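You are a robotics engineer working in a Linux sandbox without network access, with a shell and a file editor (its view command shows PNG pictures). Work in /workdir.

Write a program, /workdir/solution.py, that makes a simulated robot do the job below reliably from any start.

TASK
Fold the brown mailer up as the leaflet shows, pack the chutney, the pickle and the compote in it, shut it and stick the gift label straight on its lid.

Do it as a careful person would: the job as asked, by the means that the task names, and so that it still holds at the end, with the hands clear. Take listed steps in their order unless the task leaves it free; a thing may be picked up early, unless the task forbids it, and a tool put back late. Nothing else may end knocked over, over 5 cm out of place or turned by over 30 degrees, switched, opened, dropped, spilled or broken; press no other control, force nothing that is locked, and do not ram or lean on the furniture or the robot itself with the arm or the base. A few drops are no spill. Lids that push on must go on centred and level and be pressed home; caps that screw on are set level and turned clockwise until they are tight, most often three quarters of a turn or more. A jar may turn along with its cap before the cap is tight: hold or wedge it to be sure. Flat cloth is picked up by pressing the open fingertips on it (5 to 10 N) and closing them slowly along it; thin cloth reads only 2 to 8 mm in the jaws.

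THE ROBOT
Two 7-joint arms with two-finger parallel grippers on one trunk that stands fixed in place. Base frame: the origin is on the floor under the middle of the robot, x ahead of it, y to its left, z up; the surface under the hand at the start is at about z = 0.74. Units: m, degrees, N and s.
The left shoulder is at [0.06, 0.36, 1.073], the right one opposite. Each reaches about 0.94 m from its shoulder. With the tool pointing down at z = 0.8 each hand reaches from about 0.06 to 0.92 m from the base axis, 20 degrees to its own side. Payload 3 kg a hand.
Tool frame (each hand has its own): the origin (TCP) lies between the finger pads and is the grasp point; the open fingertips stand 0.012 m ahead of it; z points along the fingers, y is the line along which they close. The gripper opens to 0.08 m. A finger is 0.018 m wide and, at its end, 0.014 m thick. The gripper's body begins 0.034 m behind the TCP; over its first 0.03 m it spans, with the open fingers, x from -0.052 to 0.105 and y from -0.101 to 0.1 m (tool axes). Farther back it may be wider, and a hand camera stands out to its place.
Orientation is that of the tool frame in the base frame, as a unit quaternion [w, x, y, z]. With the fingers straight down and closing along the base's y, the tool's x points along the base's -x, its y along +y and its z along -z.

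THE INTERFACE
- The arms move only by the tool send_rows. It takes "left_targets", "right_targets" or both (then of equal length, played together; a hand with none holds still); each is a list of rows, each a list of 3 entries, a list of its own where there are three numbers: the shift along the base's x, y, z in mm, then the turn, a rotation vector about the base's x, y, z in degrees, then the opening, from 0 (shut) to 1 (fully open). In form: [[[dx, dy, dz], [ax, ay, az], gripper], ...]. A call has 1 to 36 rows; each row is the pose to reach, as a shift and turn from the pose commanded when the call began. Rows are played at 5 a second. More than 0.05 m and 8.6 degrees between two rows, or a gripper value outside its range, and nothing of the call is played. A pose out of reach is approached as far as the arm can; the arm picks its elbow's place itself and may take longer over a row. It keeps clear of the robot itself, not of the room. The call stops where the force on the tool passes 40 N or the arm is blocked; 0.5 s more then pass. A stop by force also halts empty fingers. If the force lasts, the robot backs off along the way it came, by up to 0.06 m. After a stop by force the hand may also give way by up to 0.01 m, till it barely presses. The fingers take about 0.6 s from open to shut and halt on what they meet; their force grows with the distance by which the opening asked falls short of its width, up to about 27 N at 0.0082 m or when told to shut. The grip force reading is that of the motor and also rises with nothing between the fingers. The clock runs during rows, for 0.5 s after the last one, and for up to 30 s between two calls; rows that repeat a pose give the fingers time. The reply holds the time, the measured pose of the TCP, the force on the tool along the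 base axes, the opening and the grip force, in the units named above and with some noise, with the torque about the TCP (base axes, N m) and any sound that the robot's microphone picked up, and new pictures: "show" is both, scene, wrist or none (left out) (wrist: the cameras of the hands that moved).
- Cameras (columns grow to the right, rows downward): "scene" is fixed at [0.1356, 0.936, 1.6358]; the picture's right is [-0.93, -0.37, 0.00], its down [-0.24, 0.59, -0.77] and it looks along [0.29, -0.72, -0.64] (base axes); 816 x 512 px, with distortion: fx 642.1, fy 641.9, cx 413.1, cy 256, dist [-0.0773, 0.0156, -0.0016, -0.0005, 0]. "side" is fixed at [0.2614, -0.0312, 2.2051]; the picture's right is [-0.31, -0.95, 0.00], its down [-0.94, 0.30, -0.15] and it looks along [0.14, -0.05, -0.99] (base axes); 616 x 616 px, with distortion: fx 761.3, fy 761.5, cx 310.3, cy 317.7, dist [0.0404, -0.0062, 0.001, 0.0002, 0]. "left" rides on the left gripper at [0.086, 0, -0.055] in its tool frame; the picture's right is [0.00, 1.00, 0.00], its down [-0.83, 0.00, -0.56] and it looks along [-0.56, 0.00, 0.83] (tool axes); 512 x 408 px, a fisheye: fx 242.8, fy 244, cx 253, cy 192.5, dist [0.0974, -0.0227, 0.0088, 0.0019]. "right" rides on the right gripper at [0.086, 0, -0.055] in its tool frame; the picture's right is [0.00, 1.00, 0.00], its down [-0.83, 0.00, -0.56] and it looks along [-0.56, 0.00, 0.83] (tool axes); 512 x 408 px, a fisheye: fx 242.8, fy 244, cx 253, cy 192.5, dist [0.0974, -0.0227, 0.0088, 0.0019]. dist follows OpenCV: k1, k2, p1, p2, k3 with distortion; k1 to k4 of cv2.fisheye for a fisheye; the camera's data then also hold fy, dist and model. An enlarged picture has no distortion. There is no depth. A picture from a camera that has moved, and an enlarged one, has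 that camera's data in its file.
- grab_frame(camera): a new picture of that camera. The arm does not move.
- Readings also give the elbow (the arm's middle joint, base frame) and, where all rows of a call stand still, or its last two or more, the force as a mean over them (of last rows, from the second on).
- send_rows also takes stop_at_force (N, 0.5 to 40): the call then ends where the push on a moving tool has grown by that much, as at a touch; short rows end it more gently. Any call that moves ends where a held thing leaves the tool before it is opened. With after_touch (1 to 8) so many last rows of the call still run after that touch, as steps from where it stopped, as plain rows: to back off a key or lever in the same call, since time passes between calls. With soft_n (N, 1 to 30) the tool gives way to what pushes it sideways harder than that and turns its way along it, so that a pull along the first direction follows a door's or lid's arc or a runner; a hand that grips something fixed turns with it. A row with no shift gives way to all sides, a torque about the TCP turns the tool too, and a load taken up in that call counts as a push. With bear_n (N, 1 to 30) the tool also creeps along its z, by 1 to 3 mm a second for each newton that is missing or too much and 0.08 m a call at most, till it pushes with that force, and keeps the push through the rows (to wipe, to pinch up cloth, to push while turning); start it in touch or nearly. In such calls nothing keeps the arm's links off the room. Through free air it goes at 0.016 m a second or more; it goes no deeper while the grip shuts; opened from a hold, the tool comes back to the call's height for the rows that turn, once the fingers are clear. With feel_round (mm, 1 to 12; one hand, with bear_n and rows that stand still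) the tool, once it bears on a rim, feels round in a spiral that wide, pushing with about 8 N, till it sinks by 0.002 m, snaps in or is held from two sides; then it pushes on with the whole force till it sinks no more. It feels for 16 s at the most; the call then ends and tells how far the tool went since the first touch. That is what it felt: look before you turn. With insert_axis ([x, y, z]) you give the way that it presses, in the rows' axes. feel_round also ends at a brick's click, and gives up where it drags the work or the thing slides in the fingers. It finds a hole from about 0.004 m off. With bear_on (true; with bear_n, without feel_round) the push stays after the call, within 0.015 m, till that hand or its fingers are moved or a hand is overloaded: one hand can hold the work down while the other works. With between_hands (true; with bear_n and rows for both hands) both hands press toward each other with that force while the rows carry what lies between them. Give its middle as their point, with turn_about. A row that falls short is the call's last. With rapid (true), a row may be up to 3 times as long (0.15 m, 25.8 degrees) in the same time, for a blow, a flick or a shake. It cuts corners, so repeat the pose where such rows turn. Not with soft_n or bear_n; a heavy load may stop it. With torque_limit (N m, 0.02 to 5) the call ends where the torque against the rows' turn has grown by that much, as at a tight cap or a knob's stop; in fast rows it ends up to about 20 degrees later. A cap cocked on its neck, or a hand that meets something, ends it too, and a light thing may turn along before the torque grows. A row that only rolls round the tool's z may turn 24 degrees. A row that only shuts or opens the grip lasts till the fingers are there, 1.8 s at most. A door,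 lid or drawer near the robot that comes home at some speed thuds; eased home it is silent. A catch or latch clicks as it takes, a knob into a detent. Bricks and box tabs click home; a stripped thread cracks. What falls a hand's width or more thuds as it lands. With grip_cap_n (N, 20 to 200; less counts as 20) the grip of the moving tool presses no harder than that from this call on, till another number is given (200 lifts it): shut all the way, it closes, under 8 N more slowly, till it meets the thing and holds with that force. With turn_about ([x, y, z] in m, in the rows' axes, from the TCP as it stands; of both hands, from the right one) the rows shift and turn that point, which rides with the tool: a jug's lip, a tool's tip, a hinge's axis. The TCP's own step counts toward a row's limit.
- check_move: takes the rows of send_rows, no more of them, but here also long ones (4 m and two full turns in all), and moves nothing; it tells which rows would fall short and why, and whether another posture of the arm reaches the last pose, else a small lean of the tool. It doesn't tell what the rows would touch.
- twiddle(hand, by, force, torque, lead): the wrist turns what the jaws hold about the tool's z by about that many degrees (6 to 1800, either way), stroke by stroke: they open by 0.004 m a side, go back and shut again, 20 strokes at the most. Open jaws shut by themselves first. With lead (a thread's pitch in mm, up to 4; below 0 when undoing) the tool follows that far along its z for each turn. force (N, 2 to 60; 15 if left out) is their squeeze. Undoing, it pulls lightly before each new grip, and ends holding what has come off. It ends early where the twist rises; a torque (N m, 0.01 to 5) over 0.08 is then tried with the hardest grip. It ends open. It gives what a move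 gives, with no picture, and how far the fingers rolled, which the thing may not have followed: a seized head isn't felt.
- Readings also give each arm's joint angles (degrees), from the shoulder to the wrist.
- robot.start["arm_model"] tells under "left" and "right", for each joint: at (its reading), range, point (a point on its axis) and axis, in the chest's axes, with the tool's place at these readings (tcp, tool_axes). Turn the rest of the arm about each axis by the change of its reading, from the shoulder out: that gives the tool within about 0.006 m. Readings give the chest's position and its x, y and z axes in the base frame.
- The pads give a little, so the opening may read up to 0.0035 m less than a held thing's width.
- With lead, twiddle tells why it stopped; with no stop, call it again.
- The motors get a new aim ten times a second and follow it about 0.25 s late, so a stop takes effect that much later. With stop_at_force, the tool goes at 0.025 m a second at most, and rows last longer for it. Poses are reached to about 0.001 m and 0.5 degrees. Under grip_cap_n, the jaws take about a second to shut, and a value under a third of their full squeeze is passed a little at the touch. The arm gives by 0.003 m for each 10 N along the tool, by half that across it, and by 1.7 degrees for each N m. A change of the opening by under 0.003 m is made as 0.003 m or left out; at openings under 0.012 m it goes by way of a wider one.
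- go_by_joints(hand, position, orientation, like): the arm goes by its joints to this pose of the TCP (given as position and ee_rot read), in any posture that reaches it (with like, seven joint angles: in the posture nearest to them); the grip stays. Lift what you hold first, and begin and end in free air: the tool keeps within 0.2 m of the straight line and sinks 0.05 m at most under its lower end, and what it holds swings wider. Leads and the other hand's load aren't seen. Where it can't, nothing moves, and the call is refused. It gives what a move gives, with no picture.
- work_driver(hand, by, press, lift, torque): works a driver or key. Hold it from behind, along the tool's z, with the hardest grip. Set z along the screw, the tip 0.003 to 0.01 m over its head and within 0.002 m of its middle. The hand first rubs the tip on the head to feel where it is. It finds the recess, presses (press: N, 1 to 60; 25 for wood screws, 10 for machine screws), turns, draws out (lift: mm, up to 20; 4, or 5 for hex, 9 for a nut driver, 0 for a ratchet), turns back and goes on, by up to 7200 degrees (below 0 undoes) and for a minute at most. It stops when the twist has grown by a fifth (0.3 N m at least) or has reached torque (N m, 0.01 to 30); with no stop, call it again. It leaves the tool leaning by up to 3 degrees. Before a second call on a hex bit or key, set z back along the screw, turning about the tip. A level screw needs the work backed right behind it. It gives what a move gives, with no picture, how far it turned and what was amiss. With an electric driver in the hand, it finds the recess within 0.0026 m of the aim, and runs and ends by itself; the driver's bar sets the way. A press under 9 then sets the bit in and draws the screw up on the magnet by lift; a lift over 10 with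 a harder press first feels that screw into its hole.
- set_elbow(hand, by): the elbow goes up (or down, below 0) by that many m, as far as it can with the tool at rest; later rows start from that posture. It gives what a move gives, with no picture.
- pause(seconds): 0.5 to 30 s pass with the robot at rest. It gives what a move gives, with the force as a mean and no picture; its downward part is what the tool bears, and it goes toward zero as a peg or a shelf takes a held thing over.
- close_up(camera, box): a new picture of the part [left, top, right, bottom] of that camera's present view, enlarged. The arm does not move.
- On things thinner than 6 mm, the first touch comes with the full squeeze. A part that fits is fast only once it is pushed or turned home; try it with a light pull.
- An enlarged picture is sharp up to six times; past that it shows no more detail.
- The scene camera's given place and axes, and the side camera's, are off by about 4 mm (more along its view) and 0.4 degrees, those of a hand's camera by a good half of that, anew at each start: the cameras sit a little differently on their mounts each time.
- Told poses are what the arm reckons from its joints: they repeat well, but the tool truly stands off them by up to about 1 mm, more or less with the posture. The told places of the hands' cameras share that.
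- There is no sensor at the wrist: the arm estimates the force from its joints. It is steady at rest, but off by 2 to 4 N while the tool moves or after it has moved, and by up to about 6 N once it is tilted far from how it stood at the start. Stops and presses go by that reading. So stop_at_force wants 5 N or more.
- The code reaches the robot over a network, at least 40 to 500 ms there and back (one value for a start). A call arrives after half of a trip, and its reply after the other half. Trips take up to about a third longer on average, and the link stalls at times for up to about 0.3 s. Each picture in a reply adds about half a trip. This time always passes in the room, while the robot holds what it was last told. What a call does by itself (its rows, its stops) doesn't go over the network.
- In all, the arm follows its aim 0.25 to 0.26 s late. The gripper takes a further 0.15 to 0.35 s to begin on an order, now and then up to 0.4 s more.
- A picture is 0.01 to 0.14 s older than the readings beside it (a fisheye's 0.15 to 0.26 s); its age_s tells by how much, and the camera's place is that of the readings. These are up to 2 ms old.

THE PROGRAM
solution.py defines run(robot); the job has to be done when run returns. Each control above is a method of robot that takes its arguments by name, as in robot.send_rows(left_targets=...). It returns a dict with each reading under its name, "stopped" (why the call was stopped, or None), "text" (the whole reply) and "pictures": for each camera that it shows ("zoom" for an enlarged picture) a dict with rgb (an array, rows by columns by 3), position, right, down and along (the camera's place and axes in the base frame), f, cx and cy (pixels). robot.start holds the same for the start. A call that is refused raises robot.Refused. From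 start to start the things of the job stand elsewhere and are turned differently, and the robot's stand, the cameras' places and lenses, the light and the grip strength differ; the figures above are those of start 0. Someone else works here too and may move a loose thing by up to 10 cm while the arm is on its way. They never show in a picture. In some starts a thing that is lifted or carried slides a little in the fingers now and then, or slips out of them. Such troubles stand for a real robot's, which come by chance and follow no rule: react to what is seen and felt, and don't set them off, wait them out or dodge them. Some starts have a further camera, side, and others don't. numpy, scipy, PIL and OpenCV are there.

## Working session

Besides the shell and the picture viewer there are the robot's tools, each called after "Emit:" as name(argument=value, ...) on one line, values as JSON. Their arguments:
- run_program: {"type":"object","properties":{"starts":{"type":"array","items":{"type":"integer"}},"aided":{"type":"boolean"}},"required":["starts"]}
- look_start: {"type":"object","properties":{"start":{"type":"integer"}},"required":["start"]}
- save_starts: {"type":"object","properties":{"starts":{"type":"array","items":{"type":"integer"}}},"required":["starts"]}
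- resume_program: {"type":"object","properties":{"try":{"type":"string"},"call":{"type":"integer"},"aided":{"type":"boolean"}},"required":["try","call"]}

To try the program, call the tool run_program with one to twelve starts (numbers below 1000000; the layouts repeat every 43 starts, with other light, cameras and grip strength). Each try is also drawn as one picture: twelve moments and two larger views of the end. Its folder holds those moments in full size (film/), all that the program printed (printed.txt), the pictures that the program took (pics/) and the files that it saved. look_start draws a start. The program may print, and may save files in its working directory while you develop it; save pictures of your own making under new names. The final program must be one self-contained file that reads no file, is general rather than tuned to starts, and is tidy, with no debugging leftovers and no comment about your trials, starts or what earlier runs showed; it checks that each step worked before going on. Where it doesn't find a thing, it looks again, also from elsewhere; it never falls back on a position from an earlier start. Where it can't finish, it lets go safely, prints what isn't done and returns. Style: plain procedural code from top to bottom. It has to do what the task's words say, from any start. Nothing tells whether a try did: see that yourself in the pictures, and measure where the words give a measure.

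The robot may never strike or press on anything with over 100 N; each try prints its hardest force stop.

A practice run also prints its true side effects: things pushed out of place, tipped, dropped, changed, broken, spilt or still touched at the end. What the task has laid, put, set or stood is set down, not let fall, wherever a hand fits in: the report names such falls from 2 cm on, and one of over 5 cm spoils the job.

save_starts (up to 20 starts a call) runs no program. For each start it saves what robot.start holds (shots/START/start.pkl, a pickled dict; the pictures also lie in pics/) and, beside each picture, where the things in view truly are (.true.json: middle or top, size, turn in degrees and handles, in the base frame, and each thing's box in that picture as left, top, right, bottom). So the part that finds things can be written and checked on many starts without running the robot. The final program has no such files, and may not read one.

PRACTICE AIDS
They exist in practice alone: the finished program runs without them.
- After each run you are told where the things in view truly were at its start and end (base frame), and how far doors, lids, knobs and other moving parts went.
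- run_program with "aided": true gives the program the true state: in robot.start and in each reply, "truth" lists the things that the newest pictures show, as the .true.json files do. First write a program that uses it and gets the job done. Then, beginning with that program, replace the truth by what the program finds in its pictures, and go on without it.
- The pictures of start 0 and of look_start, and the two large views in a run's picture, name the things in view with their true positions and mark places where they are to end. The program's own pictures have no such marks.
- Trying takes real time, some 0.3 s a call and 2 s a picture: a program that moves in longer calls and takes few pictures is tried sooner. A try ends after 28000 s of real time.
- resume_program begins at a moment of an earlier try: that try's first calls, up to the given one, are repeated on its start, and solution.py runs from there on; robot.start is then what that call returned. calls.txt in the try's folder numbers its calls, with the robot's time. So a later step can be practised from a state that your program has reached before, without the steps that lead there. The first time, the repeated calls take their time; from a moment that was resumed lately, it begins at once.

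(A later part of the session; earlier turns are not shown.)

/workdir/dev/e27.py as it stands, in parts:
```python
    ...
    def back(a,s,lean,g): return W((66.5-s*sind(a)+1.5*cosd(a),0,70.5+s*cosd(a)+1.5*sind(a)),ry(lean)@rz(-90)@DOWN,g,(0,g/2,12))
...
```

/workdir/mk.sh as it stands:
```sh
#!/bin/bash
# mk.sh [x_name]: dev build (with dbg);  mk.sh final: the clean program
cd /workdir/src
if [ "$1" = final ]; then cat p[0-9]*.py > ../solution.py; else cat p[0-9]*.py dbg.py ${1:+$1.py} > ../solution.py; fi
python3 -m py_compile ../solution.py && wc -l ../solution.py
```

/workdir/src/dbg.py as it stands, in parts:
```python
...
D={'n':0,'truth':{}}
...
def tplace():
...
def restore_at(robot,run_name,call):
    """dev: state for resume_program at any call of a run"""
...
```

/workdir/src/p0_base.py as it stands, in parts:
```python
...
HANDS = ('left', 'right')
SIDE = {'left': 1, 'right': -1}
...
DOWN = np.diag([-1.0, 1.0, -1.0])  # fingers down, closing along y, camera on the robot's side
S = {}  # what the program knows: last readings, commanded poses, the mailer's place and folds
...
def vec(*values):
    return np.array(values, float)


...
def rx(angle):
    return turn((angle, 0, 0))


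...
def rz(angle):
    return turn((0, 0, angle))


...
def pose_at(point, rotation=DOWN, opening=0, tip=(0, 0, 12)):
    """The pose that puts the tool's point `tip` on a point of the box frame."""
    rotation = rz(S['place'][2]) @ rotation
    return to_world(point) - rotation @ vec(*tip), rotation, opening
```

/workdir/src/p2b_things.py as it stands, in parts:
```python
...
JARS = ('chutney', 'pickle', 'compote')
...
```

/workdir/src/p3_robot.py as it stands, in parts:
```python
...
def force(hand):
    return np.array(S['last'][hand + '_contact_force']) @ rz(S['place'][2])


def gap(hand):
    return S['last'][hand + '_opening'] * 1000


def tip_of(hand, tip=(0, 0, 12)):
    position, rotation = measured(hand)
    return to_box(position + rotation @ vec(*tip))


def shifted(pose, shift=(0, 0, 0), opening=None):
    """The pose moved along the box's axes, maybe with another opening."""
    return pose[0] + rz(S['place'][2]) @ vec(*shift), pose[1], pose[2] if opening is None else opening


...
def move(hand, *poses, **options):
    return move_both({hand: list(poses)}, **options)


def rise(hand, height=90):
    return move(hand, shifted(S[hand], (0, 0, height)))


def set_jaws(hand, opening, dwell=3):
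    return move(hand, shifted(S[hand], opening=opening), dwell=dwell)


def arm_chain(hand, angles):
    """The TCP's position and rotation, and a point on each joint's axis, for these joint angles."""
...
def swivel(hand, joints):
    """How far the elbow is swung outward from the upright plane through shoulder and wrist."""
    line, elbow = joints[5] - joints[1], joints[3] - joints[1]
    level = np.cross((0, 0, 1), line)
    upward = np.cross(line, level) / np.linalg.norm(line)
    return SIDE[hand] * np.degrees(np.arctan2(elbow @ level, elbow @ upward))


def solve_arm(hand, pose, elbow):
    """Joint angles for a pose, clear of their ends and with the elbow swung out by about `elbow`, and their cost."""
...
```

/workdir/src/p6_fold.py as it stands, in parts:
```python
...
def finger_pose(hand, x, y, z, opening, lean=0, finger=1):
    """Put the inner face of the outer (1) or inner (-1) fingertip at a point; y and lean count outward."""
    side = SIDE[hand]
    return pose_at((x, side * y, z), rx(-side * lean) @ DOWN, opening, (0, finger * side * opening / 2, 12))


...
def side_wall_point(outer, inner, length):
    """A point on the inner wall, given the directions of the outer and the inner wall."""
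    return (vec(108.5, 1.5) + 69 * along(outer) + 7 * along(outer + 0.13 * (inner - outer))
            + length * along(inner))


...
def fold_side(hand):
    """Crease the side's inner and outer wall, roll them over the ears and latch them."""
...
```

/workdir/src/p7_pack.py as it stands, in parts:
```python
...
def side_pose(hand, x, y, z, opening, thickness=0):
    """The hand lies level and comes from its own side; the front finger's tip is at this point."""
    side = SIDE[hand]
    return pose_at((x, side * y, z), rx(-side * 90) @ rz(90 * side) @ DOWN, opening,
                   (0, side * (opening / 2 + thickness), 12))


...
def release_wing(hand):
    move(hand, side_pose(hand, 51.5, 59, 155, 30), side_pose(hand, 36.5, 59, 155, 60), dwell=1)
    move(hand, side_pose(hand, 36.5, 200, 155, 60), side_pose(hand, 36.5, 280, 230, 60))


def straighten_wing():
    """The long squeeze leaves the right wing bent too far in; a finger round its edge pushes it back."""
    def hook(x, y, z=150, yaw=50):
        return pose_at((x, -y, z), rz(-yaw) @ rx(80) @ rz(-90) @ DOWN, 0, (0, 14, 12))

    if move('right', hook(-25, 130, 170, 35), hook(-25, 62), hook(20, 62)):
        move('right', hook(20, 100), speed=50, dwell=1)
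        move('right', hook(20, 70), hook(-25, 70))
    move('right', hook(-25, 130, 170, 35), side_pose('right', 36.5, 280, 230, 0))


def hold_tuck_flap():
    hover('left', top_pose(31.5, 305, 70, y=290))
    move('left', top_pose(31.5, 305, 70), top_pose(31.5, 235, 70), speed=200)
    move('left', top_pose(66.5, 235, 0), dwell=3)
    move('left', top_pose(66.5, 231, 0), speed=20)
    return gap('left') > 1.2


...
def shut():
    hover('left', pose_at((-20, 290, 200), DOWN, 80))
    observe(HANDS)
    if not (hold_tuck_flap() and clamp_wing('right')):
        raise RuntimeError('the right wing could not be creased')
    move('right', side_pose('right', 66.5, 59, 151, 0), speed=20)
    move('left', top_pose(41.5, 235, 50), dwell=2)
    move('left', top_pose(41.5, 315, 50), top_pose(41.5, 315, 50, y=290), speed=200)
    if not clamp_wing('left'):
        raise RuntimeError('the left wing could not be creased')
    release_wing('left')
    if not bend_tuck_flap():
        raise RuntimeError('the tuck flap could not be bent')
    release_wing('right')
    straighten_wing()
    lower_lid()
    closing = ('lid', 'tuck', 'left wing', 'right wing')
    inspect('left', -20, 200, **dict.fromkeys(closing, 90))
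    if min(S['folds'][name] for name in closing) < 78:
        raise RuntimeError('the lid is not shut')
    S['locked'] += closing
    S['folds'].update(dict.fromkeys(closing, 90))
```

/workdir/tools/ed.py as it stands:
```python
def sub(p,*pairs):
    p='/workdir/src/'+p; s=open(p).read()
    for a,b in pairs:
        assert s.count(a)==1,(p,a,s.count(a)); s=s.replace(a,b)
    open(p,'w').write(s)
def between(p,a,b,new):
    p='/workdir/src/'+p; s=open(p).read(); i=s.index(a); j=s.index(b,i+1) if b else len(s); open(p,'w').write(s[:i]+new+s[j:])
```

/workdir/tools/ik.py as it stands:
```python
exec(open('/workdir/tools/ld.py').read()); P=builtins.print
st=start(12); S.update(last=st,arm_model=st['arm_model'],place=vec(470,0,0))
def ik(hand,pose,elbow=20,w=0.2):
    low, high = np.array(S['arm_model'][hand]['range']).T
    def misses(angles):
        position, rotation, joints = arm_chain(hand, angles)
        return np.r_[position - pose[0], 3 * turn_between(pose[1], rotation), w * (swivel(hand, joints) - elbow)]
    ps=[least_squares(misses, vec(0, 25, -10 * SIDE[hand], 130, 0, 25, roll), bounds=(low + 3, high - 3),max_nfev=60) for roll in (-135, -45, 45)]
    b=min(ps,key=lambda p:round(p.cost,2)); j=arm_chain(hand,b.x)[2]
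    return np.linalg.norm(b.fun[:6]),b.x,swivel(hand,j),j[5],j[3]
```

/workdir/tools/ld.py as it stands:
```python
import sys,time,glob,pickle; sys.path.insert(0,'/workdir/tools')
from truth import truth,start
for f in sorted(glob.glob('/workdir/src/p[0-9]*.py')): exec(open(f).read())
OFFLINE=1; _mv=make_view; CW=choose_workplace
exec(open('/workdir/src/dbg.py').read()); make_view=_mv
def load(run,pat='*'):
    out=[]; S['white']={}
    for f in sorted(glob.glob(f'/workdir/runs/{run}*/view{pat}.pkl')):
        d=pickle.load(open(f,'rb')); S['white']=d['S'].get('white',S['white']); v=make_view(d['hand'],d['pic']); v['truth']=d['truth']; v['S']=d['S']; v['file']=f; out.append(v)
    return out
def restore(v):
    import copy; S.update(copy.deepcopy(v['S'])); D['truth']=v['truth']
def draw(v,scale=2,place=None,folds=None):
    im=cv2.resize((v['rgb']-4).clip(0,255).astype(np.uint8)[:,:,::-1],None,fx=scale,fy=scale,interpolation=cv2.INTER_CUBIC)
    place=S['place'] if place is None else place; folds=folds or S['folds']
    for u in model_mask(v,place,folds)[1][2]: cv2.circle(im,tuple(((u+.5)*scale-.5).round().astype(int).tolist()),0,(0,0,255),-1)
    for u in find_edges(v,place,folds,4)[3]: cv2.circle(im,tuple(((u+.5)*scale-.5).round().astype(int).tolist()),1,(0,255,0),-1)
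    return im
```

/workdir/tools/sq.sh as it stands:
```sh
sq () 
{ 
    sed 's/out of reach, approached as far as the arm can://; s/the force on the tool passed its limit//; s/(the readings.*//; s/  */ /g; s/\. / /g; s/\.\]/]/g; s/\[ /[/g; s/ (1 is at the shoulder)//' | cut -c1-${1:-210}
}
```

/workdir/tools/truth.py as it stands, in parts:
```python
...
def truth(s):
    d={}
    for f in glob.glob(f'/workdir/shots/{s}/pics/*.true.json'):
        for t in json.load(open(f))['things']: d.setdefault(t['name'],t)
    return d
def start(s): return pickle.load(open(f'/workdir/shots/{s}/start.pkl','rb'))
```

Emit:
resume_program(try="076_start2", call=313, aided=true)

```text
start 2: the program ran to its end; ended at 533 s after 19 calls; force stops 1, the hardest at 40 N; side effects: jam box right inner is still touched; jam box left inner is still touched; picture: runs/081_start2/film.png
truly, at the start (base frame, m): brown mailer middle [0.429, 0.069, 0.741], turned -71.0 degrees; chutney middle [0.397, 0.364, 0.762], turned 167.0 degrees; brown mailer inside top [0.433, 0.07, 0.743], turned -71.0 degrees; pickle middle [0.693, 0.316, 0.762], turned -119.0 degrees; compote middle [0.548, 0.376, 0.762], turned -82.0 degrees; gift label middle [0.435, -0.367, 0.815], turned -70.0 degrees; brown mailer right outer wall middle [0.477, -0.066, 0.741], turned to 0.0 degrees (shut 90.0, open 0.0); brown mailer right wall top middle [0.49, -0.102, 0.741], turned to 0.0 degrees (shut 90.0, open 0.0); brown mailer right inner wall middle [0.502, -0.137, 0.741], turned to 0.0 degrees (shut 90.0, open 0.0); brown mailer right back ear middle [0.568, -0.025, 0.741], turned to 0.0 degrees (shut 90.0, open 0.0); brown mailer right front ear middle [0.38, -0.092, 0.741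], turned to -0.0 degrees (shut 90.0, open 0.0); brown mailer left back ear middle [0.478, 0.229, 0.741], turned to 0.0 degrees (shut 90.0, open 0.0); brown mailer left inner wall middle [0.357, 0.275, 0.741], turned to 0.0 degrees (shut 90.0, open 0.0); brown mailer left wall top middle [0.369, 0.239, 0.741], turned to 0.0 degrees (shut 90.0, open 0.0); brown mailer left outer wall middle [0.382, 0.204, 0.741], turned to 0.0 degrees (shut 90.0, open 0.0); brown mailer back wall middle [0.525, 0.103, 0.741], turned to -0.0 degrees (shut 90.0, open 0.0)
truly, at the end (base frame, m): brown mailer middle [0.433, 0.125, 0.741], turned -87.0 degrees; chutney middle [0.508, 0.52, 0.762], turned 170.0 degrees; brown mailer inside top [0.437, 0.125, 0.743], turned -87.0 degrees; pickle middle [0.599, 0.549, 0.762], turned -88.0 degrees; compote middle [0.583, 0.46, 0.762], turned -82.0 degrees; gift label middle [0.435, -0.367, 0.815], turned -70.0 degrees; brown mailer right outer wall middle [0.439, 0.016, 0.776], turned to 89.5 degrees (shut 90.0, open 0.0); brown mailer right inner wall middle [0.439, 0.028, 0.78], turned to 106.6 degrees (shut 90.0, open 0.0); brown mailer left outer wall middle [0.427, 0.233, 0.776], turned to 89.6 degrees (shut 90.0, open 0.0); brown mailer right wall top middle [0.439, 0.019, 0.812], turned to 64.2 degrees (shut 90.0, open 0.0); brown mailer right back ear middle [0.476, 0.022, 0.775], turned to 89.6 degrees (shut 90.0, open 0.0); brown mailer left inner wall middle [0.428, 0.226, 0.777], turned to 92.5 degrees (shut 90.0, open 0.0); brown mailer right front ear middle [0.402, 0.018, 0.775], turned to 89.6 degrees (shut 90.0, open 0.0); brown mailer left back ear middle [0.464, 0.232, 0.775], turned to 89.6 degrees (shut 90.0, open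 0.0); brown mailer left front ear middle [0.391, 0.228, 0.775], turned to 89.6 degrees (shut 90.0, open 0.0); brown mailer left wall top middle [0.427, 0.23, 0.811], turned to 86.9 degrees (shut 90.0, open 0.0)
truly, parts that move: brown mailer right outer wall turns from 90 (shut) to 0 (open) degrees: 0 at the start, 0 to 90.4 on the way, 89.5 at the end; brown mailer right wall top turns from 90 (shut) to 0 (open) degrees: 0 at the start, 0 to 77.4 on the way, 64.2 at the end; brown mailer right inner wall turns from 90 (shut) to 0 (open) degrees: 0 at the start, 0 to 140.5 on the way, 106.6 at the end; brown mailer right back ear turns from 90 (shut) to 0 (open) degrees: 0 at the start, 0 to 90.1 on the way, 89.6 at the end; brown mailer right front ear turns from 90 (shut) to 0 (open) degrees: -0 at the start, -0 to 90.1 on the way, 89.6 at the end; brown mailer left back ear turns from 90 (shut) to 0 (open) degrees: 0 at the start, 0 to 89.6 on the way, 89.6 at the end; brown mailer left inner wall turns from 90 (shut) to 0 (open) degrees: 0 at the start, 0 to 92.5 on the way, 92.5 at the end; brown mailer left wall top turns from 90 (shut) to 0 (open) degrees: 0 at the start, 0 to 88.9 on the way, 86.9 at the end
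```

```bash
cd /workdir; . tools/sq.sh; cat $(ls -d runs/* | tail -1)/log.txt | sq 200 | sed 's/BNone//; s/FNone//' | tail -n +4
```

```text
 317 A y92.9 z34.3 g16.3 G10 F[-1 1 -1] tab[88.7 8.3] o90.4 r36.9 i130.0 box[-1 -0.1 0.1] B89.7  ears 90.1 90.1 H[2 -0 3]
 318 A y70.9 z34.8 g60.5 G1 F[-1 2 0] tab[64.1 24 ] o87.6 r23.1 i118.9 box[-0.7 -3.4 0.2] B89.6  ears 89.5 89.5 H[2 -1 3]
 319 A y84.9 z29.2 g49.9 G0 F[-0 -3 19] tab[79.9 8.7] o90.4 r55.6 i105.1 box[-0.6 -3.2 0.3]   ears 90.1 90.1 H[2 -1 3]
 320 A y89.0 z27.6 g41.8 G0 F[0 -1 14] tab[85.1 5.2] o89.5 r75.8 i90.1 box[-0.6 -3.2 0.3]   ears 90.1 90.1 H[2 -0 3]
 321 A y91.7 z27.1 g34.5 G3 F[1 1 13] tab[88.5 3.9] o90.1 r77.4 i91.5 box[-0.6 -3.2 0.3]   ears 90.1 90.1 H[2 -1 3]
 322 A y93.6 z27.4 g28.6 G3 F[1 2 14] tab[91.2 3.9] o89.3 r75.9 i95.2 box[-0.6 -4.2 0.3]   ears 89.6 89.6 H[2 -2 3]
 323 A y95.0 z27.7 g24.9 G4 F[1 2 13] tab[93.2 3.9] o89.4 r73.5 i99.2 box[-0.7 -4.1 0.3] B89.6  ears 89.6 89.6 H[2 -3 3]
 324 A y96.7 z28.0 g21.3 G4 F[0 4 13] tab[95.4 3.8] o89.6 r71.2 i103.3 box[-0.7 -4.1 0.3] B89.6  ears 89.6 89.6 H[2 -3 3]
 325 A y98.1 z28.0 g17.6 G4 F[-0 5 14] tab[97.3 3.8] o89.7 r69.9 i106.1 box[-0.7 -4.1 0.3] B89.6  ears 89.6 89.6 H[2 -3 3]
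 326 A y97.6 z28.5 g19.6 G1 F[1 1 -1] tab[97.2 4.1] o89.8 r66.6 i109.2 box[-0.7 -3.6 0.2] B89.6  ears 89.6 89.6 H[2 -1 3]
 327 A y97.5 z28.1 g19.8 G1 F[2 5 16] tab[97.4 3.8] o89.7 r69.8 i106.3 box[-0.7 -3.9 0.3] B89.6  ears 89.6 89.6 H[2 -1 3]
 328 A y97.5 z28.0 g19.6 G0 F[-2 2 22] tab[97.4 3.8] o89.7 r69.8 i106.3 box[-0.7 -3.9 0.3] B89.6  ears 89.6 89.6 H[2 -1 2]
 329 A y97.5 z28.0 g19.6 G0 F[-0 2 26] tab[97.5 3.7] o89.7 r69.9 i106.3 box[-0.7 -3.9 0.3] B89.6  ears 89.6 89.6 H[2 -1 3]
 330 A y97.4 z28.0 g19.6 G0 F[-1 1 29] tab[97.4 3.8] o89.7 r69.9 i106.2 box[-0.7 -3.9 0.3] B89.6  ears 89.6 89.6 H[2 -2 2]
 331 A y95.8 z28.3 g22.9 G1 F[1 1 -0] tab[94.7 4.5] o89.7 r65.9 i107.8 box[-0.5 -3.4 0.2] B89.6  ears 89.6 89.6 H[2 -2 2]
 332 A y93.8 z28.5 g26.8 G0 F[2 1 -1] tab[91.3 5.2] o89.5 r64.2 i106.6 box[-0.5 -3.4 0.2] B89.6  ears 89.6 89.6 H[2 -2 2]
```

```bash
cd /workdir && cat > src/x_latch.py <<'E'
def run(robot):
    restore_at(robot,'076_start2',313); hand=D['wall']='right'; S['clicks']=0
    S['place']=tplace()+(0,-2.7,0)
    def astride(y, z, opening):
        return finger_pose(hand, 0, y, z, opening, finger=0)
    move('left', shifted(S['left'], (0, -4, 9)), speed=20)
    move(hand, astride(99, 34, 22), astride(100, 34, 18), astride(101, 34, 14), speed=15, dwell=3)
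    set_jaws(hand, 60, 2)
    S['unloaded'][hand] = force(hand)[2]
    move(hand, astride(121, 33, 60), astride(121, 28, 58), astride(119, 24, 56), astride(117, 21, 50), speed=25)
    for opening in (40, 32, 28, 24, 20, 16, 12):
        move(hand, astride(117, 21, opening), dwell=2)
        if gap(hand) > opening + 2.2 or S['clicks']>1: break
    for z in (19,17,15):
        if S['clicks']>1: break
        move(hand, astride(117, z, opening), dwell=1)
    for o in (3.2,6.4):
        if S['clicks']>1: break
        move(hand, astride(117, 20, opening+o), dwell=2)
        move(hand, astride(117, 15, opening+o), speed=12, dwell=1)
E
./mk.sh x_latch
```

```text
1579 ../solution.py
```

Emit:
resume_program(try="076_start2", call=313, aided=true)

```text
start 2: the program ran to its end; ended at 524 s after 13 calls; force stops 1, the hardest at 40 N; side effects: jam box right inner is still touched; jam box left inner is still touched; jam box right roll is still touched; picture: runs/082_start2/film.png
truly, at the start (base frame, m): brown mailer middle [0.429, 0.069, 0.741], turned -71.0 degrees; chutney middle [0.397, 0.364, 0.762], turned 167.0 degrees; brown mailer inside top [0.433, 0.07, 0.743], turned -71.0 degrees; pickle middle [0.693, 0.316, 0.762], turned -119.0 degrees; compote middle [0.548, 0.376, 0.762], turned -82.0 degrees; gift label middle [0.435, -0.367, 0.815], turned -70.0 degrees; brown mailer right outer wall middle [0.477, -0.066, 0.741], turned to 0.0 degrees (shut 90.0, open 0.0); brown mailer right wall top middle [0.49, -0.102, 0.741], turned to 0.0 degrees (shut 90.0, open 0.0); brown mailer right inner wall middle [0.502, -0.137, 0.741], turned to 0.0 degrees (shut 90.0, open 0.0); brown mailer right back ear middle [0.568, -0.025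, 0.741], turned to 0.0 degrees (shut 90.0, open 0.0); brown mailer right front ear middle [0.38, -0.092, 0.741], turned to -0.0 degrees (shut 90.0, open 0.0); brown mailer left back ear middle [0.478, 0.229, 0.741], turned to 0.0 degrees (shut 90.0, open 0.0); brown mailer left inner wall middle [0.357, 0.275, 0.741], turned to 0.0 degrees (shut 90.0, open 0.0); brown mailer left wall top middle [0.369, 0.239, 0.741], turned to 0.0 degrees (shut 90.0, open 0.0); brown mailer left outer wall middle [0.382, 0.204, 0.741], turned to 0.0 degrees (shut 90.0, open 0.0); brown mailer back wall middle [0.525, 0.103, 0.741], turned to -0.0 degrees (shut 90.0, open 0.0)
truly, at the end (base frame, m): brown mailer middle [0.433, 0.123, 0.741], turned -87.0 degrees; chutney middle [0.508, 0.52, 0.762], turned 170.0 degrees; brown mailer inside top [0.437, 0.123, 0.743], turned -87.0 degrees; pickle middle [0.599, 0.549, 0.762], turned -88.0 degrees; compote middle [0.583, 0.46, 0.762], turned -82.0 degrees; gift label middle [0.435, -0.367, 0.815], turned -70.0 degrees; brown mailer right outer wall middle [0.439, 0.015, 0.776], turned to 89.7 degrees (shut 90.0, open 0.0); brown mailer right inner wall middle [0.439, 0.021, 0.778], turned to 100.0 degrees (shut 90.0, open 0.0); brown mailer left outer wall middle [0.427, 0.231, 0.776], turned to 89.6 degrees (shut 90.0, open 0.0); brown mailer right wall top middle [0.439, 0.018, 0.811], turned to 80.3 degrees (shut 90.0, open 0.0); brown mailer right back ear middle [0.475, 0.02, 0.775], turned to 89.6 degrees (shut 90.0, open 0.0); brown mailer left inner wall middle [0.427, 0.225, 0.777], turned to 92.3 degrees (shut 90.0, open 0.0); brown mailer right front ear middle [0.402, 0.016, 0.775], turned to 89.6 degrees (shut 90.0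, open 0.0); brown mailer left back ear middle [0.464, 0.23, 0.775], turned to 89.6 degrees (shut 90.0, open 0.0); brown mailer left front ear middle [0.39, 0.226, 0.775], turned to 89.6 degrees (shut 90.0, open 0.0); brown mailer left wall top middle [0.427, 0.228, 0.811], turned to 88.1 degrees (shut 90.0, open 0.0)
truly, parts that move: brown mailer right outer wall turns from 90 (shut) to 0 (open) degrees: 0 at the start, 0 to 90.4 on the way, 89.7 at the end; brown mailer right wall top turns from 90 (shut) to 0 (open) degrees: 0 at the start, 0 to 80.3 on the way, 80.3 at the end; brown mailer right inner wall turns from 90 (shut) to 0 (open) degrees: 0 at the start, 0 to 140.5 on the way, 100 at the end; brown mailer right back ear turns from 90 (shut) to 0 (open) degrees: 0 at the start, 0 to 90.1 on the way, 89.6 at the end; brown mailer right front ear turns from 90 (shut) to 0 (open) degrees: -0 at the start, -0 to 90.1 on the way, 89.6 at the end; brown mailer left back ear turns from 90 (shut) to 0 (open) degrees: 0 at the start, 0 to 89.6 on the way, 89.6 at the end; brown mailer left inner wall turns from 90 (shut) to 0 (open) degrees: 0 at the start, 0 to 92.3 on the way, 92.3 at the end; brown mailer left wall top turns from 90 (shut) to 0 (open) degrees: 0 at the start, 0 to 88.9 on the way, 88.1 at the end
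```

```bash
cd /workdir; . tools/sq.sh; cat $(ls -d runs/* | tail -1)/log.txt | sq 200 | sed 's/BNone//; s/FNone//; s/ears.*//' | tail -n +4
```

```text
 317 A y93.0 z34.3 g16.3 G11 F[-1 0 -2] tab[88.7 8.3] o90.4 r36.8 i130.1 box[-0.7 0.6 0.2] B89.7  
 318 A y67.5 z35.0 g60.5 G0 F[-1 1 -1] tab[62.1 26.5] o87.1 r22.4 i117.1 box[-0.7 -2.4 0.2] B89.6  
 319 A y86.8 z29.2 g49.9 G0 F[-1 -3 18] tab[82.5 7.6] o90.4 r58.3 i104.8 box[-0.6 -3.9 0.3]   
 320 A y92.0 z27.2 g40.0 G0 F[0 -1 14] tab[89.5 3.9] o89.4 r77.9 i91.8 box[-0.6 -3.9 0.3]   
 321 A y93.7 z27.5 g32.8 G2 F[1 0 15] tab[91.9 3.9] o89.9 r73.8 i97.8 box[-0.6 -4.2 0.3]   
 322 A y95.5 z27.8 g28.8 G3 F[1 2 13] tab[94.1 3.8] o89.8 r72.0 i101.4 box[-0.6 -4.2 0.3]   
 323 A y97.0 z27.9 g25.3 G4 F[1 2 14] tab[96.4 3.8] o90.2 r69.5 i105.8 box[-0.6 -4.2 0.3]   
 324 A y97.9 z27.9 g22.0 G5 F[-0 2 15] tab[97.9 3.7] o90.4 r68.7 i107.8 box[-0.6 -4.2 0.3]   
 325 A y100.6 z27.0 g17.8 G6 F[1 5 13] tab[102.1 2.6] o89.8 r78.2 i102.0 box[-0.6 -4.2 0.3]   
 SOUND 326 heard: click, click
 326 A y100.3 z26.9 g13.9 G6 F[0 7 12] tab[102.2 2.4] o89.7 r80.3 i100.0 box[-0.7 -5.1 0.3] B89.6  
```

```bash
cd /workdir && python3 - <<'E'
exec(open('/workdir/tools/ed.py').read())
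between('p6_fold.py','def latch(','def fold_side(',
'''def latch(hand):
    """Press the ridge down with the palm while a finger draws the tabs along the base into their slots."""
    def astride(y, z, opening):
        return finger_pose(hand, 0, y, z, opening, finger=0)

    S['clicks'] = 0
    move(hand, astride(99, 34, 22), astride(100, 34, 18), astride(101, 34, 14), speed=15, dwell=3)
    set_jaws(hand, 60, 2)
    move(hand, astride(122, 33, 60), astride(122, 28, 58), astride(120, 24, 56), astride(118, 21, 50), speed=25)
    for opening in (40, 34, 30, 26, 22, 18, 14):
        move(hand, astride(118, 21, opening), dwell=2)
        if S['clicks'] > 1 or gap(hand) > opening + 2.5:
            break
    move(hand, astride(118, 14.5, opening), speed=12, dwell=1)
    if S['clicks'] < 2:  # a hard pull jams the wall against the ears
        move(hand, astride(118, 20, opening + 3.5), dwell=2)
        move(hand, astride(117, 14, opening + 3.5), speed=12, dwell=1)
    move(hand, astride(tip_of(hand)[1] * SIDE[hand], 31, 44), dwell=2)
    rise(hand, 80)
    return S['clicks'] > 1


''')
E
cat > src/x_latch.py <<'E'
def run(robot):
    restore_at(robot,'076_start2',313); hand=D['wall']='right'; S['clicks']=0
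    S['place']=tplace()+(0,-4,0)
    latch(hand)
E
./mk.sh x_latch
```

```text
1560 ../solution.py
```

Emit:
resume_program(try="076_start2", call=313, aided=true)

```text
start 2: the program ran to its end; ended at 526 s after 14 calls; force stops 1, the hardest at 40 N; side effects: none; picture: runs/083_start2/film.png
truly, at the start (base frame, m): brown mailer middle [0.429, 0.069, 0.741], turned -71.0 degrees; chutney middle [0.397, 0.364, 0.762], turned 167.0 degrees; brown mailer inside top [0.433, 0.07, 0.743], turned -71.0 degrees; pickle middle [0.693, 0.316, 0.762], turned -119.0 degrees; compote middle [0.548, 0.376, 0.762], turned -82.0 degrees; gift label middle [0.435, -0.367, 0.815], turned -70.0 degrees; brown mailer right outer wall middle [0.477, -0.066, 0.741], turned to 0.0 degrees (shut 90.0, open 0.0); brown mailer right wall top middle [0.49, -0.102, 0.741], turned to 0.0 degrees (shut 90.0, open 0.0); brown mailer right inner wall middle [0.502, -0.137, 0.741], turned to 0.0 degrees (shut 90.0, open 0.0); brown mailer right back ear middle [0.568, -0.025, 0.741], turned to 0.0 degrees (shut 90.0, open 0.0); brown mailer right front ear middle [0.38, -0.092, 0.741], turned to -0.0 degrees (shut 90.0, open 0.0); brown mailer left back ear middle [0.478, 0.229, 0.741], turned to 0.0 degrees (shut 90.0, open 0.0); brown mailer left inner wall middle [0.357, 0.275, 0.741], turned to 0.0 degrees (shut 90.0, open 0.0); brown mailer left wall top middle [0.369, 0.239, 0.741], turned to 0.0 degrees (shut 90.0, open 0.0); brown mailer left outer wall middle [0.382, 0.204, 0.741], turned to 0.0 degrees (shut 90.0, open 0.0); brown mailer back wall middle [0.525, 0.103, 0.741], turned to -0.0 degrees (shut 90.0, open 0.0)
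truly, at the end (base frame, m): brown mailer middle [0.433, 0.127, 0.741], turned -87.0 degrees; chutney middle [0.508, 0.52, 0.762], turned 170.0 degrees; brown mailer inside top [0.437, 0.127, 0.743], turned -87.0 degrees; pickle middle [0.599, 0.549, 0.762], turned -88.0 degrees; compote middle [0.583, 0.46, 0.762], turned -82.0 degrees; gift label middle [0.435, -0.367, 0.815], turned -70.0 degrees; brown mailer left outer wall middle [0.428, 0.235, 0.776], turned to 89.6 degrees (shut 90.0, open 0.0); brown mailer left inner wall middle [0.428, 0.228, 0.777], turned to 92.1 degrees (shut 90.0, open 0.0); brown mailer left front ear middle [0.391, 0.23, 0.775], turned to 89.6 degrees (shut 90.0, open 0.0); brown mailer left back ear middle [0.465, 0.233, 0.775], turned to 89.6 degrees (shut 90.0, open 0.0); brown mailer left wall top middle [0.428, 0.232, 0.811], turned to 87.3 degrees (shut 90.0, open 0.0); brown mailer right wall top middle [0.438, 0.022, 0.811], turned to 87.7 degrees (shut 90.0, open 0.0); brown mailer right lid wing middle [0.507, 0.007, 0.877], turned to -0.7 degrees (shut 90.0, open 0.0); brown mailer right outer wall middle [0.439, 0.018, 0.776], turned to 89.6 degrees (shut 90.0, open 0.0); brown mailer right inner wall middle [0.438, 0.025, 0.777], turned to 91.7 degrees (shut 90.0, open 0.0); brown mailer right back ear middle [0.475, 0.023, 0.775], turned to 89.6 degrees (shut 90.0, open 0.0)
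truly, parts that move: brown mailer right outer wall turns from 90 (shut) to 0 (open) degrees: 0 at the start, 0 to 90.4 on the way, 89.6 at the end; brown mailer right wall top turns from 90 (shut) to 0 (open) degrees: 0 at the start, 0 to 89 on the way, 87.7 at the end; brown mailer right inner wall turns from 90 (shut) to 0 (open) degrees: 0 at the start, 0 to 140 on the way, 91.7 at the end; brown mailer right back ear turns from 90 (shut) to 0 (open) degrees: 0 at the start, 0 to 90.1 on the way, 89.6 at the end; brown mailer right front ear turns from 90 (shut) to 0 (open) degrees: -0 at the start, -0 to 90.1 on the way, 89.6 at the end; brown mailer left back ear turns from 90 (shut) to 0 (open) degrees: 0 at the start, 0 to 89.6 on the way, 89.6 at the end; brown mailer left inner wall turns from 90 (shut) to 0 (open) degrees: 0 at the start, 0 to 92.1 on the way, 92.1 at the end; brown mailer left wall top turns from 90 (shut) to 0 (open) degrees: 0 at the start, 0 to 88.9 on the way, 87.3 at the end
```

```bash
cd /workdir; . tools/sq.sh; cat $(ls -d runs/* | tail -1)/log.txt | sq 200 | sed 's/BNone//; s/FNone//; s/ears.*H/H/'
```

```text
 STOP 315 stopped in row 3 (left hand): at 40 N 
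 316 A y92.6 z33.8 g16.5 G11 F[-1 1 -2] tab[88.7 8.3] o90.4 r36.6 i130.3 box[-0.5 0.5 -0.2] B89.7  H[-0 -1 1]
 317 A y69.7 z34.5 g60.3 G0 F[-1 2 -2] tab[63.4 24.6] o87.5 r23.3 i118.0 box[-0.3 -1 -0 ] B89.7  H[0 -2 1]
 318 A y89.3 z28.9 g49.9 G0 F[-2 -0 19] tab[86 6.6] o90.3 r59.4 i106.7 box[0 -1.9 0 ]   H[0 -3 1]
 319 A y94.3 z27.5 g40.0 G1 F[-1 -0 16] tab[93.1 3.9] o89.4 r73.6 i99.0 box[0 -1.9 0 ]   H[1 -3 0]
 320 A y96.2 z27.8 g35.0 G3 F[-0 2 14] tab[95.3 3.8] o89.6 r71.1 i103.3 box[0 -1.9 0 ]   H[0 -3 1]
 321 A y98.1 z28.0 g30.8 G2 F[2 5 13] tab[97.9 3.7] o89.8 r69.5 i107.0 box[0 -1.9 0 ]   H[-0 -4 1]
 322 A y99.6 z28.0 g27.3 G5 F[0 4 15] tab[100.7 3.6] o89.9 r69.3 i109.5 box[0 -1.9 0 ]   H[-0 -4 1]
 323 A y100.5 z27.3 g24.4 G6 F[2 7 12] tab[102.1 3 ] o89.8 r74.8 i105.3 box[-0.3 -1.9 0 ]   H[-0 -4 1]
 324 A y100.6 z26.9 g20.9 G7 F[2 10 11] tab[102.2 2.5] o89.8 r78.8 i101.5 box[-0.3 -2.9 0 ]   H[-1 -7 1]
 SOUND 325 heard: click, click
 325 A y100.6 z25.9 g20.0 G4 F[-2 6 24] tab[102.2 1.4] o89.6 r89.0 i91.4 box[-0.3 -2.9 0 ]   H[-0 -7 1]
 326 A y91.0 z31.4 g44.0 G0 F[1 0 -2] tab[101 1.5] o89.6 r87.7 i91.7 box[-0.3 -0.2 0 ]   H[-0 -1 0]
 327 A y91.0 z111.5 g44.0 G0 F[-1 1 -2] tab[101 1.5] o89.6 r87.7 i91.7 box[-0.3 -0.2 0 ]   H[0 -2 0]
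[327 526s] latch right True | [0.3 0.2 -0 ] lr=90/87 ro=36/90 rr=0/88 ri=55/92 | F [0 -2 0] [-1 1 -2] sw [-6, 50]
```

```bash
cd /workdir
sed -i 's/gap(hand) > opening + 2.5:/gap(hand) > opening + 2.3:/' src/p6_fold.py
cat > /tmp/a.py <<'E'
exec(open('/workdir/tools/ik.py').read())
st=start(20); S.update(last=st,arm_model=st['arm_model'],place=vec(465,30,0))
low, high = np.array(S['arm_model']['right']['range']).T
def show(tag,p,e=10):
    q,c=solve_arm('right',p,e); j=arm_chain('right',q)[2]
    P(tag,round(c,1),q.round().astype(int),'sw',round(swivel('right',j)),'margin',np.minimum(q-low,high-q).min().round(),'wrist',j[5].round())
show('side out',side_pose('right',36.5,280,230,60)); show('side in',side_pose('right',36.5,59,155,60))
for pitch in (80,65,50):
  for yaw in (35,50,65):
    show((pitch,yaw),pose_at((20,-70,135), rz(-yaw) @ rx(pitch) @ rz(-90) @ DOWN, 0, (0, 14, 12)))
E
python3 /tmp/a.py; . tools/sq.sh; awk '/STAGE 7/,/STAGE 8/' runs/076_start20/log.txt | sq 190;  awk '/STAGE 7/,/STAGE 8/' runs/076_start6/log.txt | sq 190 | grep -A6 "release_wing right"
```

```text
side out 0.0 [-41  22  28 132  72  89  30] sw 10 margin 42.0 wrist [ 487. -469. 1046.]
side in 0.0 [ -4  32  18 127  98  77  20] sw 10 margin 47.0 wrist [ 501. -248.  978.]
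(80, 35) 0.6 [-17  23  43 149 149  60  -7] sw 16 margin 15.0 wrist [ 367. -202.  999.]
(80, 50) 25.6 [-49  63  66 149 162  56 -54] sw 59 margin 2.0 wrist [ 364. -218.  962.]
(80, 65) 6.1 [  80   20  -32  149 -155   63    4] sw -11 margin 9.0 wrist [ 295. -106.  999.]
(65, 35) 1.9 [ 10  12  23 145 152  42   7] sw 5 margin 12.0 wrist [ 372. -158. 1047.]
(65, 50) 160.0 [125  55 -75 147 162  47  67] sw -53 margin 2.0 wrist [ 296.  -88. 1018.]
(65, 65) 4.9 [  -2   16   42  146 -156   47  -21] sw 11 margin 8.0 wrist [ 344. -124. 1042.]
(50, 35) 0.2 [ 18  12  20 138 147  20  17] sw 4 margin 17.0 wrist [ 388. -111. 1080.]
(50, 50) 5.2 [ -41   39   70  140 -152   27  -63] sw 36 margin 12.0 wrist [ 418. -180. 1047.]
(50, 65) 0.0 [  -4   15   41  139 -145   26  -33] sw 10 margin 19.0 wrist [ 390. -122. 1072.]
== STAGE 7 shut after call 440
[444 680s] observe ('left', 'right') 389 0.93 | [-0.4 -0.4 0.4] lr=90/84 li=90/96 rr=90/85 rw=0/-4 | F [0 -1 -0] [-1 1 2] sw [-11, 18]
[448 690s] hold_tuck_flap True | [-0 -0.3 -0.3] lr=90/84 rr=90/85 rw=0/-4 | F [-0 -1 8] [-1 -2 1] sw [9, 17]
[451 700s] clamp_wing right True | [-0.5 -0.6 -0.1] rr=90/85 ri=90/94 rw=0/172 | F [2 -0 7] [-3 -5 2] sw [9, 17]
[457 715s] clamp_wing left True | [-2.8 -3.4 0.6] lr=90/83 li=90/96 lw=0/172 rr=90/85 ri=90/94 rw=0/172 | F [3 8 0] [-1 -2 12] sw [16, 17]
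[459 720s] release_wing left | [-2.6 -3.5 0.6] lw=0/95 rr=90/85 ri=90/94 rw=0/172 | F [3 -1 -1] [-1 -1 12] sw [7, 17]
[462 730s] bend_tuck_flap True | [-3 -4.3 0.2] T=0/115 lr=90/83 lw=0/94 rr=90/85 ri=90/94 rw=0/172 | F [6 -0 -1] [-2 0 11] sw [43, 17]
[464 734s] release_wing right | [-3 -4 0.1] T=0/115 lr=90/83 lw=0/94 rr=90/85 ri=90/94 rw=0/112 | F [3 2 -0] [0 2 1] sw [43, 7]
 SHORT 468 right hand row 8 (row 8: joint 2, 5, 6 at its end; short by 0.018 m and 4.0 degrees)
 mv 468 r[8.4 -219.1 208.7] g0.0 F[-0 1 1] L=2 T=116 lr=83 lw=94 rr=85 ri=95 rw=84
[468 743s] straighten_wing | [-3.5 -3.6 -0.7] T=0/116 lr=90/83 lw=0/94 rr=90/85 ri=90/95 rw=0/84 | F [-0 -2 3] [-0 1 1] sw [43, 95]
[472 751s] lower_lid | [8.5 -1.4 -0.3] L=0/91 T=0/89 lr=90/83 lw=0/94 rr=90/85 ri=90/95 rw=0/89 | F [-2 -1 -1] [-0 0 1] sw [17, 95]
[475 755s] observe ['left'] lid tuck 223 0.88 | [-1.7 -0.6 -0.3] lr=90/83 li=90/96 lw=90/94 rr=90/85 | F [-0 -1 0] [-0 -0 -0] sw [-4, 95]
== STAGE 8 stick_label after call 475
[502 777s] release_wing right | [-2.6 -3.8 0.4] T=0/114 lr=90/85 lw=0/95 rr=90/85 ri=90/94 rw=0/104 | F [-1 2 4] [-1 -1 -2] sw [43, 7]
 SHORT 503 right hand row 12 (row 12: joint 5 at its end; short by 0.007 m and 0.0 degrees)
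 mv 503 r[4.6 -50.8 152 ] g0.0 F[-1 2 -1] T=115 lw=95 rr=85 ri=94 rw=104
 SHORT 504 right hand row 8 (row 8: joint 2, 5, 6 at its end; short by 0.009 m and 3.0 degrees)
 mv 504 r[10.9 -226.1 211.3] g0.0 F[-1 -1 -0] T=115 lr=85 lw=95 rr=85 ri=94 rw=104
[504 783s] straighten_wing | [-2.6 -3.8 0.4] T=0/115 lr=90/85 lw=0/95 rr=90/85 ri=90/94 rw=0/104 | F [-1 1 6] [-1 -1 -0] sw [43, 95]
[508 791s] lower_lid | [5.5 -1 1.9] L=0/91 T=0/89 lr=90/85 lw=0/95 rr=90/85 ri=90/95 rw=0/103 | F [4 -1 1] [-0 -1 -1] sw [17, 95]
```

```bash
cd /workdir && python3 - <<'E'
exec(open('/workdir/tools/ed.py').read())
between('p7_pack.py','def straighten_wing(','def hold_tuck_flap(',
'''def straighten_wing():
    """The long squeeze leaves the right wing bent too far in; a finger round its edge draws it back."""
    def hook(x, y, yaw=37):
        return pose_at((x, -y, 150), rz(-yaw) @ rx(80) @ rz(-90) @ DOWN, 0, (0, 14, 12))

    if move('right', hook(-25, 130, 10), hook(-25, 50), hook(21, 50)):
        move('right', hook(21, 79), speed=50, dwell=1)
        move('right', hook(0, 79))
    move('right', hook(-25, 79), hook(-25, 130, 10), side_pose('right', 36.5, 280, 230, 0))


''')
sub('p7_pack.py',
("""    move(hand, side_pose(hand, 36.5, 200, 155, 60), side_pose(hand, 36.5, 280, 230, 60))
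""","""    move(hand, side_pose(hand, 36.5, 200, 155, 60))
"""),
("""    release_wing('left')
""","""    release_wing('left')
    move('left', side_pose('left', 36.5, 280, 230, 60))
"""))
E
cat > /tmp/a.py <<'E'
exec(open('/workdir/tools/ik.py').read())
st=start(20); S.update(last=st,arm_model=st['arm_model'],place=vec(465,30,0))
low, high = np.array(S['arm_model']['right']['range']).T
def show(tag,h,p,e=10):
    q,c=solve_arm(h,p,e); j=arm_chain(h,q)[2]
    P(tag,round(c,1),q.round().astype(int),'sw',round(swivel(h,j)),'margin',np.minimum(q-low,high-q).min().round(),'wrist',j[5].round(),'elbow',j[3].round())
for pl in ((390,0,0),(420,198,0),(490,180,0),(480,-50,0)):
    S['place']=vec(*pl); P(pl)
    show('look','right',finger_pose('right', -20, 270, 170, 80, finger=0),20)
    show('top','right',finger_pose('right',0,*side_wall_point(88,100,44),0,-10,0),20)
    show('ridge','left',pose_at((0, 107, 150), rx(-12) @ DOWN, 80, (0, -30, -35)),35)
E
python3 /tmp/a.py
```

```text
(390, 0, 0)
look 5.1 [ 64 -37 -57 166 -45  46  48] sw 31 margin 8.0 wrist [ 311. -335. 1129.] elbow [  53. -531. 1351.]
top 0.0 [-42  20  79 146 -41  45  71] sw 20 margin 28.0 wrist [ 361. -147. 1091.] elbow [ 207. -384. 1364.]
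ridge 0.0 [-59  36  77 154 -62  26  72] sw 35 margin 20.0 wrist [ 363.  254. 1035.] elbow [ 231.  491. 1318.]
(420, 198, 0)
look 0.0 [122 -20 -84 146 -31  41  63] sw 20 margin 28.0 wrist [ 360. -150. 1129.] elbow [ 182. -401. 1373.]
top 0.0 [ 16  32  40 112 -32  55  74] sw 20 margin 45.0 wrist [ 396.   49. 1091.] elbow [ 259. -248. 1307.]
ridge 0.4 [ 82 -39 -97 159 -57  33  37] sw 39 margin 15.0 wrist [ 350.  422. 1041.] elbow [ 112.  576. 1312.]
(490, 180, 0)
look 0.0 [-46  20  78 137 -30  43  55] sw 20 margin 37.0 wrist [ 419. -162. 1129.] elbow [ 206. -393. 1364.]
top 0.0 [ 15  36  36 105 -32  57  68] sw 20 margin 51.0 wrist [ 456.   35. 1091.] elbow [ 278. -252. 1291.]
ridge 0.0 [-79  36  73 148 -47  32  34] sw 35 margin 26.0 wrist [ 417.  400. 1042.] elbow [ 176.  548. 1314.]
(480, -50, 0)
look 0.0 [ 68 -22 -67 154 -32  40  29] sw 20 margin 20.0 wrist [ 383. -362. 1129.] elbow [  99. -468. 1379.]
top 0.0 [-38  22  65 138 -42  46  60] sw 20 margin 36.0 wrist [ 435. -190. 1090.] elbow [ 226. -394. 1352.]
ridge 0.0 [-39  38  64 137 -50  29  64] sw 34 margin 37.0 wrist [ 441.  199. 1036.] elbow [ 281.  442. 1300.]
```

```bash
cd /workdir && cat tools/truth.py | head -20; cat > /tmp/a.py <<'E'
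exec(open('/workdir/tools/ld.py').read()); P=builtins.print
rows=[]
for s in range(43):
    t=truth(s); st=start(s); S.update(last=st,arm_model=st['arm_model'])
    sh={h:arm_chain(h,S['arm_model'][h]['at'])[2][1] for h in HANDS}
    js=[np.array(t[n]['centre'][:2])*1000 for n in JARS if n in t]
    l=t.get('gift label')
    rows.append((s,sh['left'].round(),sorted(int(np.linalg.norm(j-sh['left'][:2])) for j in js),None if l is None else ((np.array(l['centre'][:2])*1000).round(),int(np.linalg.norm(np.array(l['centre'][:2])*1000-sh['right'][:2])),round(l['yaw']%180-90))))
for r in sorted(rows,key=lambda r:r[2][0]): P(*r)
E
python3 /tmp/a.py
```

```text
import json,glob,pickle
def truth(s):
    d={}
    for f in glob.glob(f'/workdir/shots/{s}/pics/*.true.json'):
        for t in json.load(open(f))['things']: d.setdefault(t['name'],t)
    return d
def start(s): return pickle.load(open(f'/workdir/shots/{s}/start.pkl','rb'))
22 [  60.  360. 1073.] [269, 279, 513] (array([ 519., -395.]), 460, 39)
20 [  60.  360. 1073.] [274, 488, 577] (array([ 500., -280.]), 447, 8)
33 [  60.  360. 1073.] [276, 517, 519] (array([ 487., -341.]), 427, 27)
17 [  60.  360. 1073.] [278, 392, 559] (array([ 649., -197.]), 611, 34)
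39 [  60.  360. 1073.] [292, 437, 534] (array([ 600., -307.]), 542, 39)
14 [  60.  360. 1073.] [298, 416, 586] (array([ 509., -304.]), 452, -34)
16 [  60.  360. 1073.] [304, 537, 577] (array([ 658., -447.]), 604, 15)
40 [  60.  360. 1073.] [305, 390, 522] (array([ 516., -438.]), 462, -21)
28 [  60.  360. 1073.] [313, 611, 639] (array([ 673., -348.]), 613, -39)
31 [  60.  360. 1073.] [318, 550, 617] (array([ 422., -424.]), 367, -8)
5 [  60.  360. 1073.] [321, 569, 685] (array([ 602., -409.]), 544, -32)
10 [  60.  360. 1073.] [322, 398, 531] (array([ 600., -333.]), 540, 10)
7 [  60.  360. 1073.] [328, 412, 786] (array([ 484., -500.]), 446, 19)
24 [  60.  360. 1073.] [332, 379, 468] (array([ 578., -420.]), 521, 26)
15 [  60.  360. 1073.] [335, 532, 648] (array([ 626., -436.]), 571, -36)
23 [  60.  360. 1073.] [335, 444, 640] (array([ 693., -358.]), 633, -32)
2 [  60.  360. 1073.] [336, 488, 634] (array([ 435., -367.]), 375, 20)
27 [  60.  360. 1073.] [336, 355, 577] (array([ 705., -345.]), 645, -25)
32 [  60.  360. 1073.] [344, 491, 605] (array([ 604., -302.]), 547, -10)
42 [  60.  360. 1073.] [345, 418, 546] (array([ 705., -343.]), 645, -25)
25 [  60.  360. 1073.] [357, 460, 662] (array([ 558., -470.]), 509, 19)
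34 [  60.  360. 1073.] [362, 386, 573] (array([ 643., -432.]), 587, -35)
4 [  60.  360. 1073.] [365, 565, 585] (array([ 663., -473.]), 613, 33)
6 [  60.  360. 1073.] [365, 600, 693] (array([ 535., -333.]), 475, 29)
19 [  60.  360. 1073.] [371, 577, 738] (array([ 763., -293.]), 706, 12)
29 [  60.  360. 1073.] [377, 509, 612] (array([ 757., -349.]), 697, -12)
8 [  60.  360. 1073.] [378, 576, 743] (array([ 663., -291.]), 607, -32)
0 [  60.  360. 1073.] [381, 387, 632] (array([ 458., -481.]), 416, -4)
26 [  60.  360. 1073.] [386, 550, 594] (array([ 711., -304.]), 653, 12)
35 [  60.  360. 1073.] [401, 532, 620] (array([ 661., -456.]), 608, -29)
38 [  60.  360. 1073.] [402, 486, 598] (array([ 594., -354.]), 534, 7)
3 [  60.  360. 1073.] [406, 584, 757] (array([ 698., -330.]), 638, 9)
36 [  60.  360. 1073.] [407, 523, 632] (array([ 678., -351.]), 618, -22)
9 [  60.  360. 1073.] [412, 440, 696] (array([ 633., -328.]), 573, -11)
30 [  60.  360. 1073.] [412, 512, 776] (array([ 710., -456.]), 657, -25)
37 [  60.  360. 1073.] [418, 518, 704] (array([ 436., -425.]), 381, 30)
13 [  60.  360. 1073.] [434, 628, 713] (array([ 683., -342.]), 623, -29)
18 [  60.  360. 1073.] [441, 547, 692] (array([ 603., -486.]), 557, 18)
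41 [  60.  360. 1073.] [443, 597, 682] (array([ 829., -473.]), 777, -35)
21 [  60.  360. 1073.] [449, 575, 662] (array([ 690., -319.]), 631, 0)
12 [  60.  360. 1073.] [503, 595, 730] (array([ 583., -459.]), 532, 14)
1 [  60.  360. 1073.] [555, 604, 739] (array([ 705., -357.]), 645, 18)
11 [  60.  360. 1073.] [564, 663, 673] (array([ 608., -358.]), 548, -21)
```

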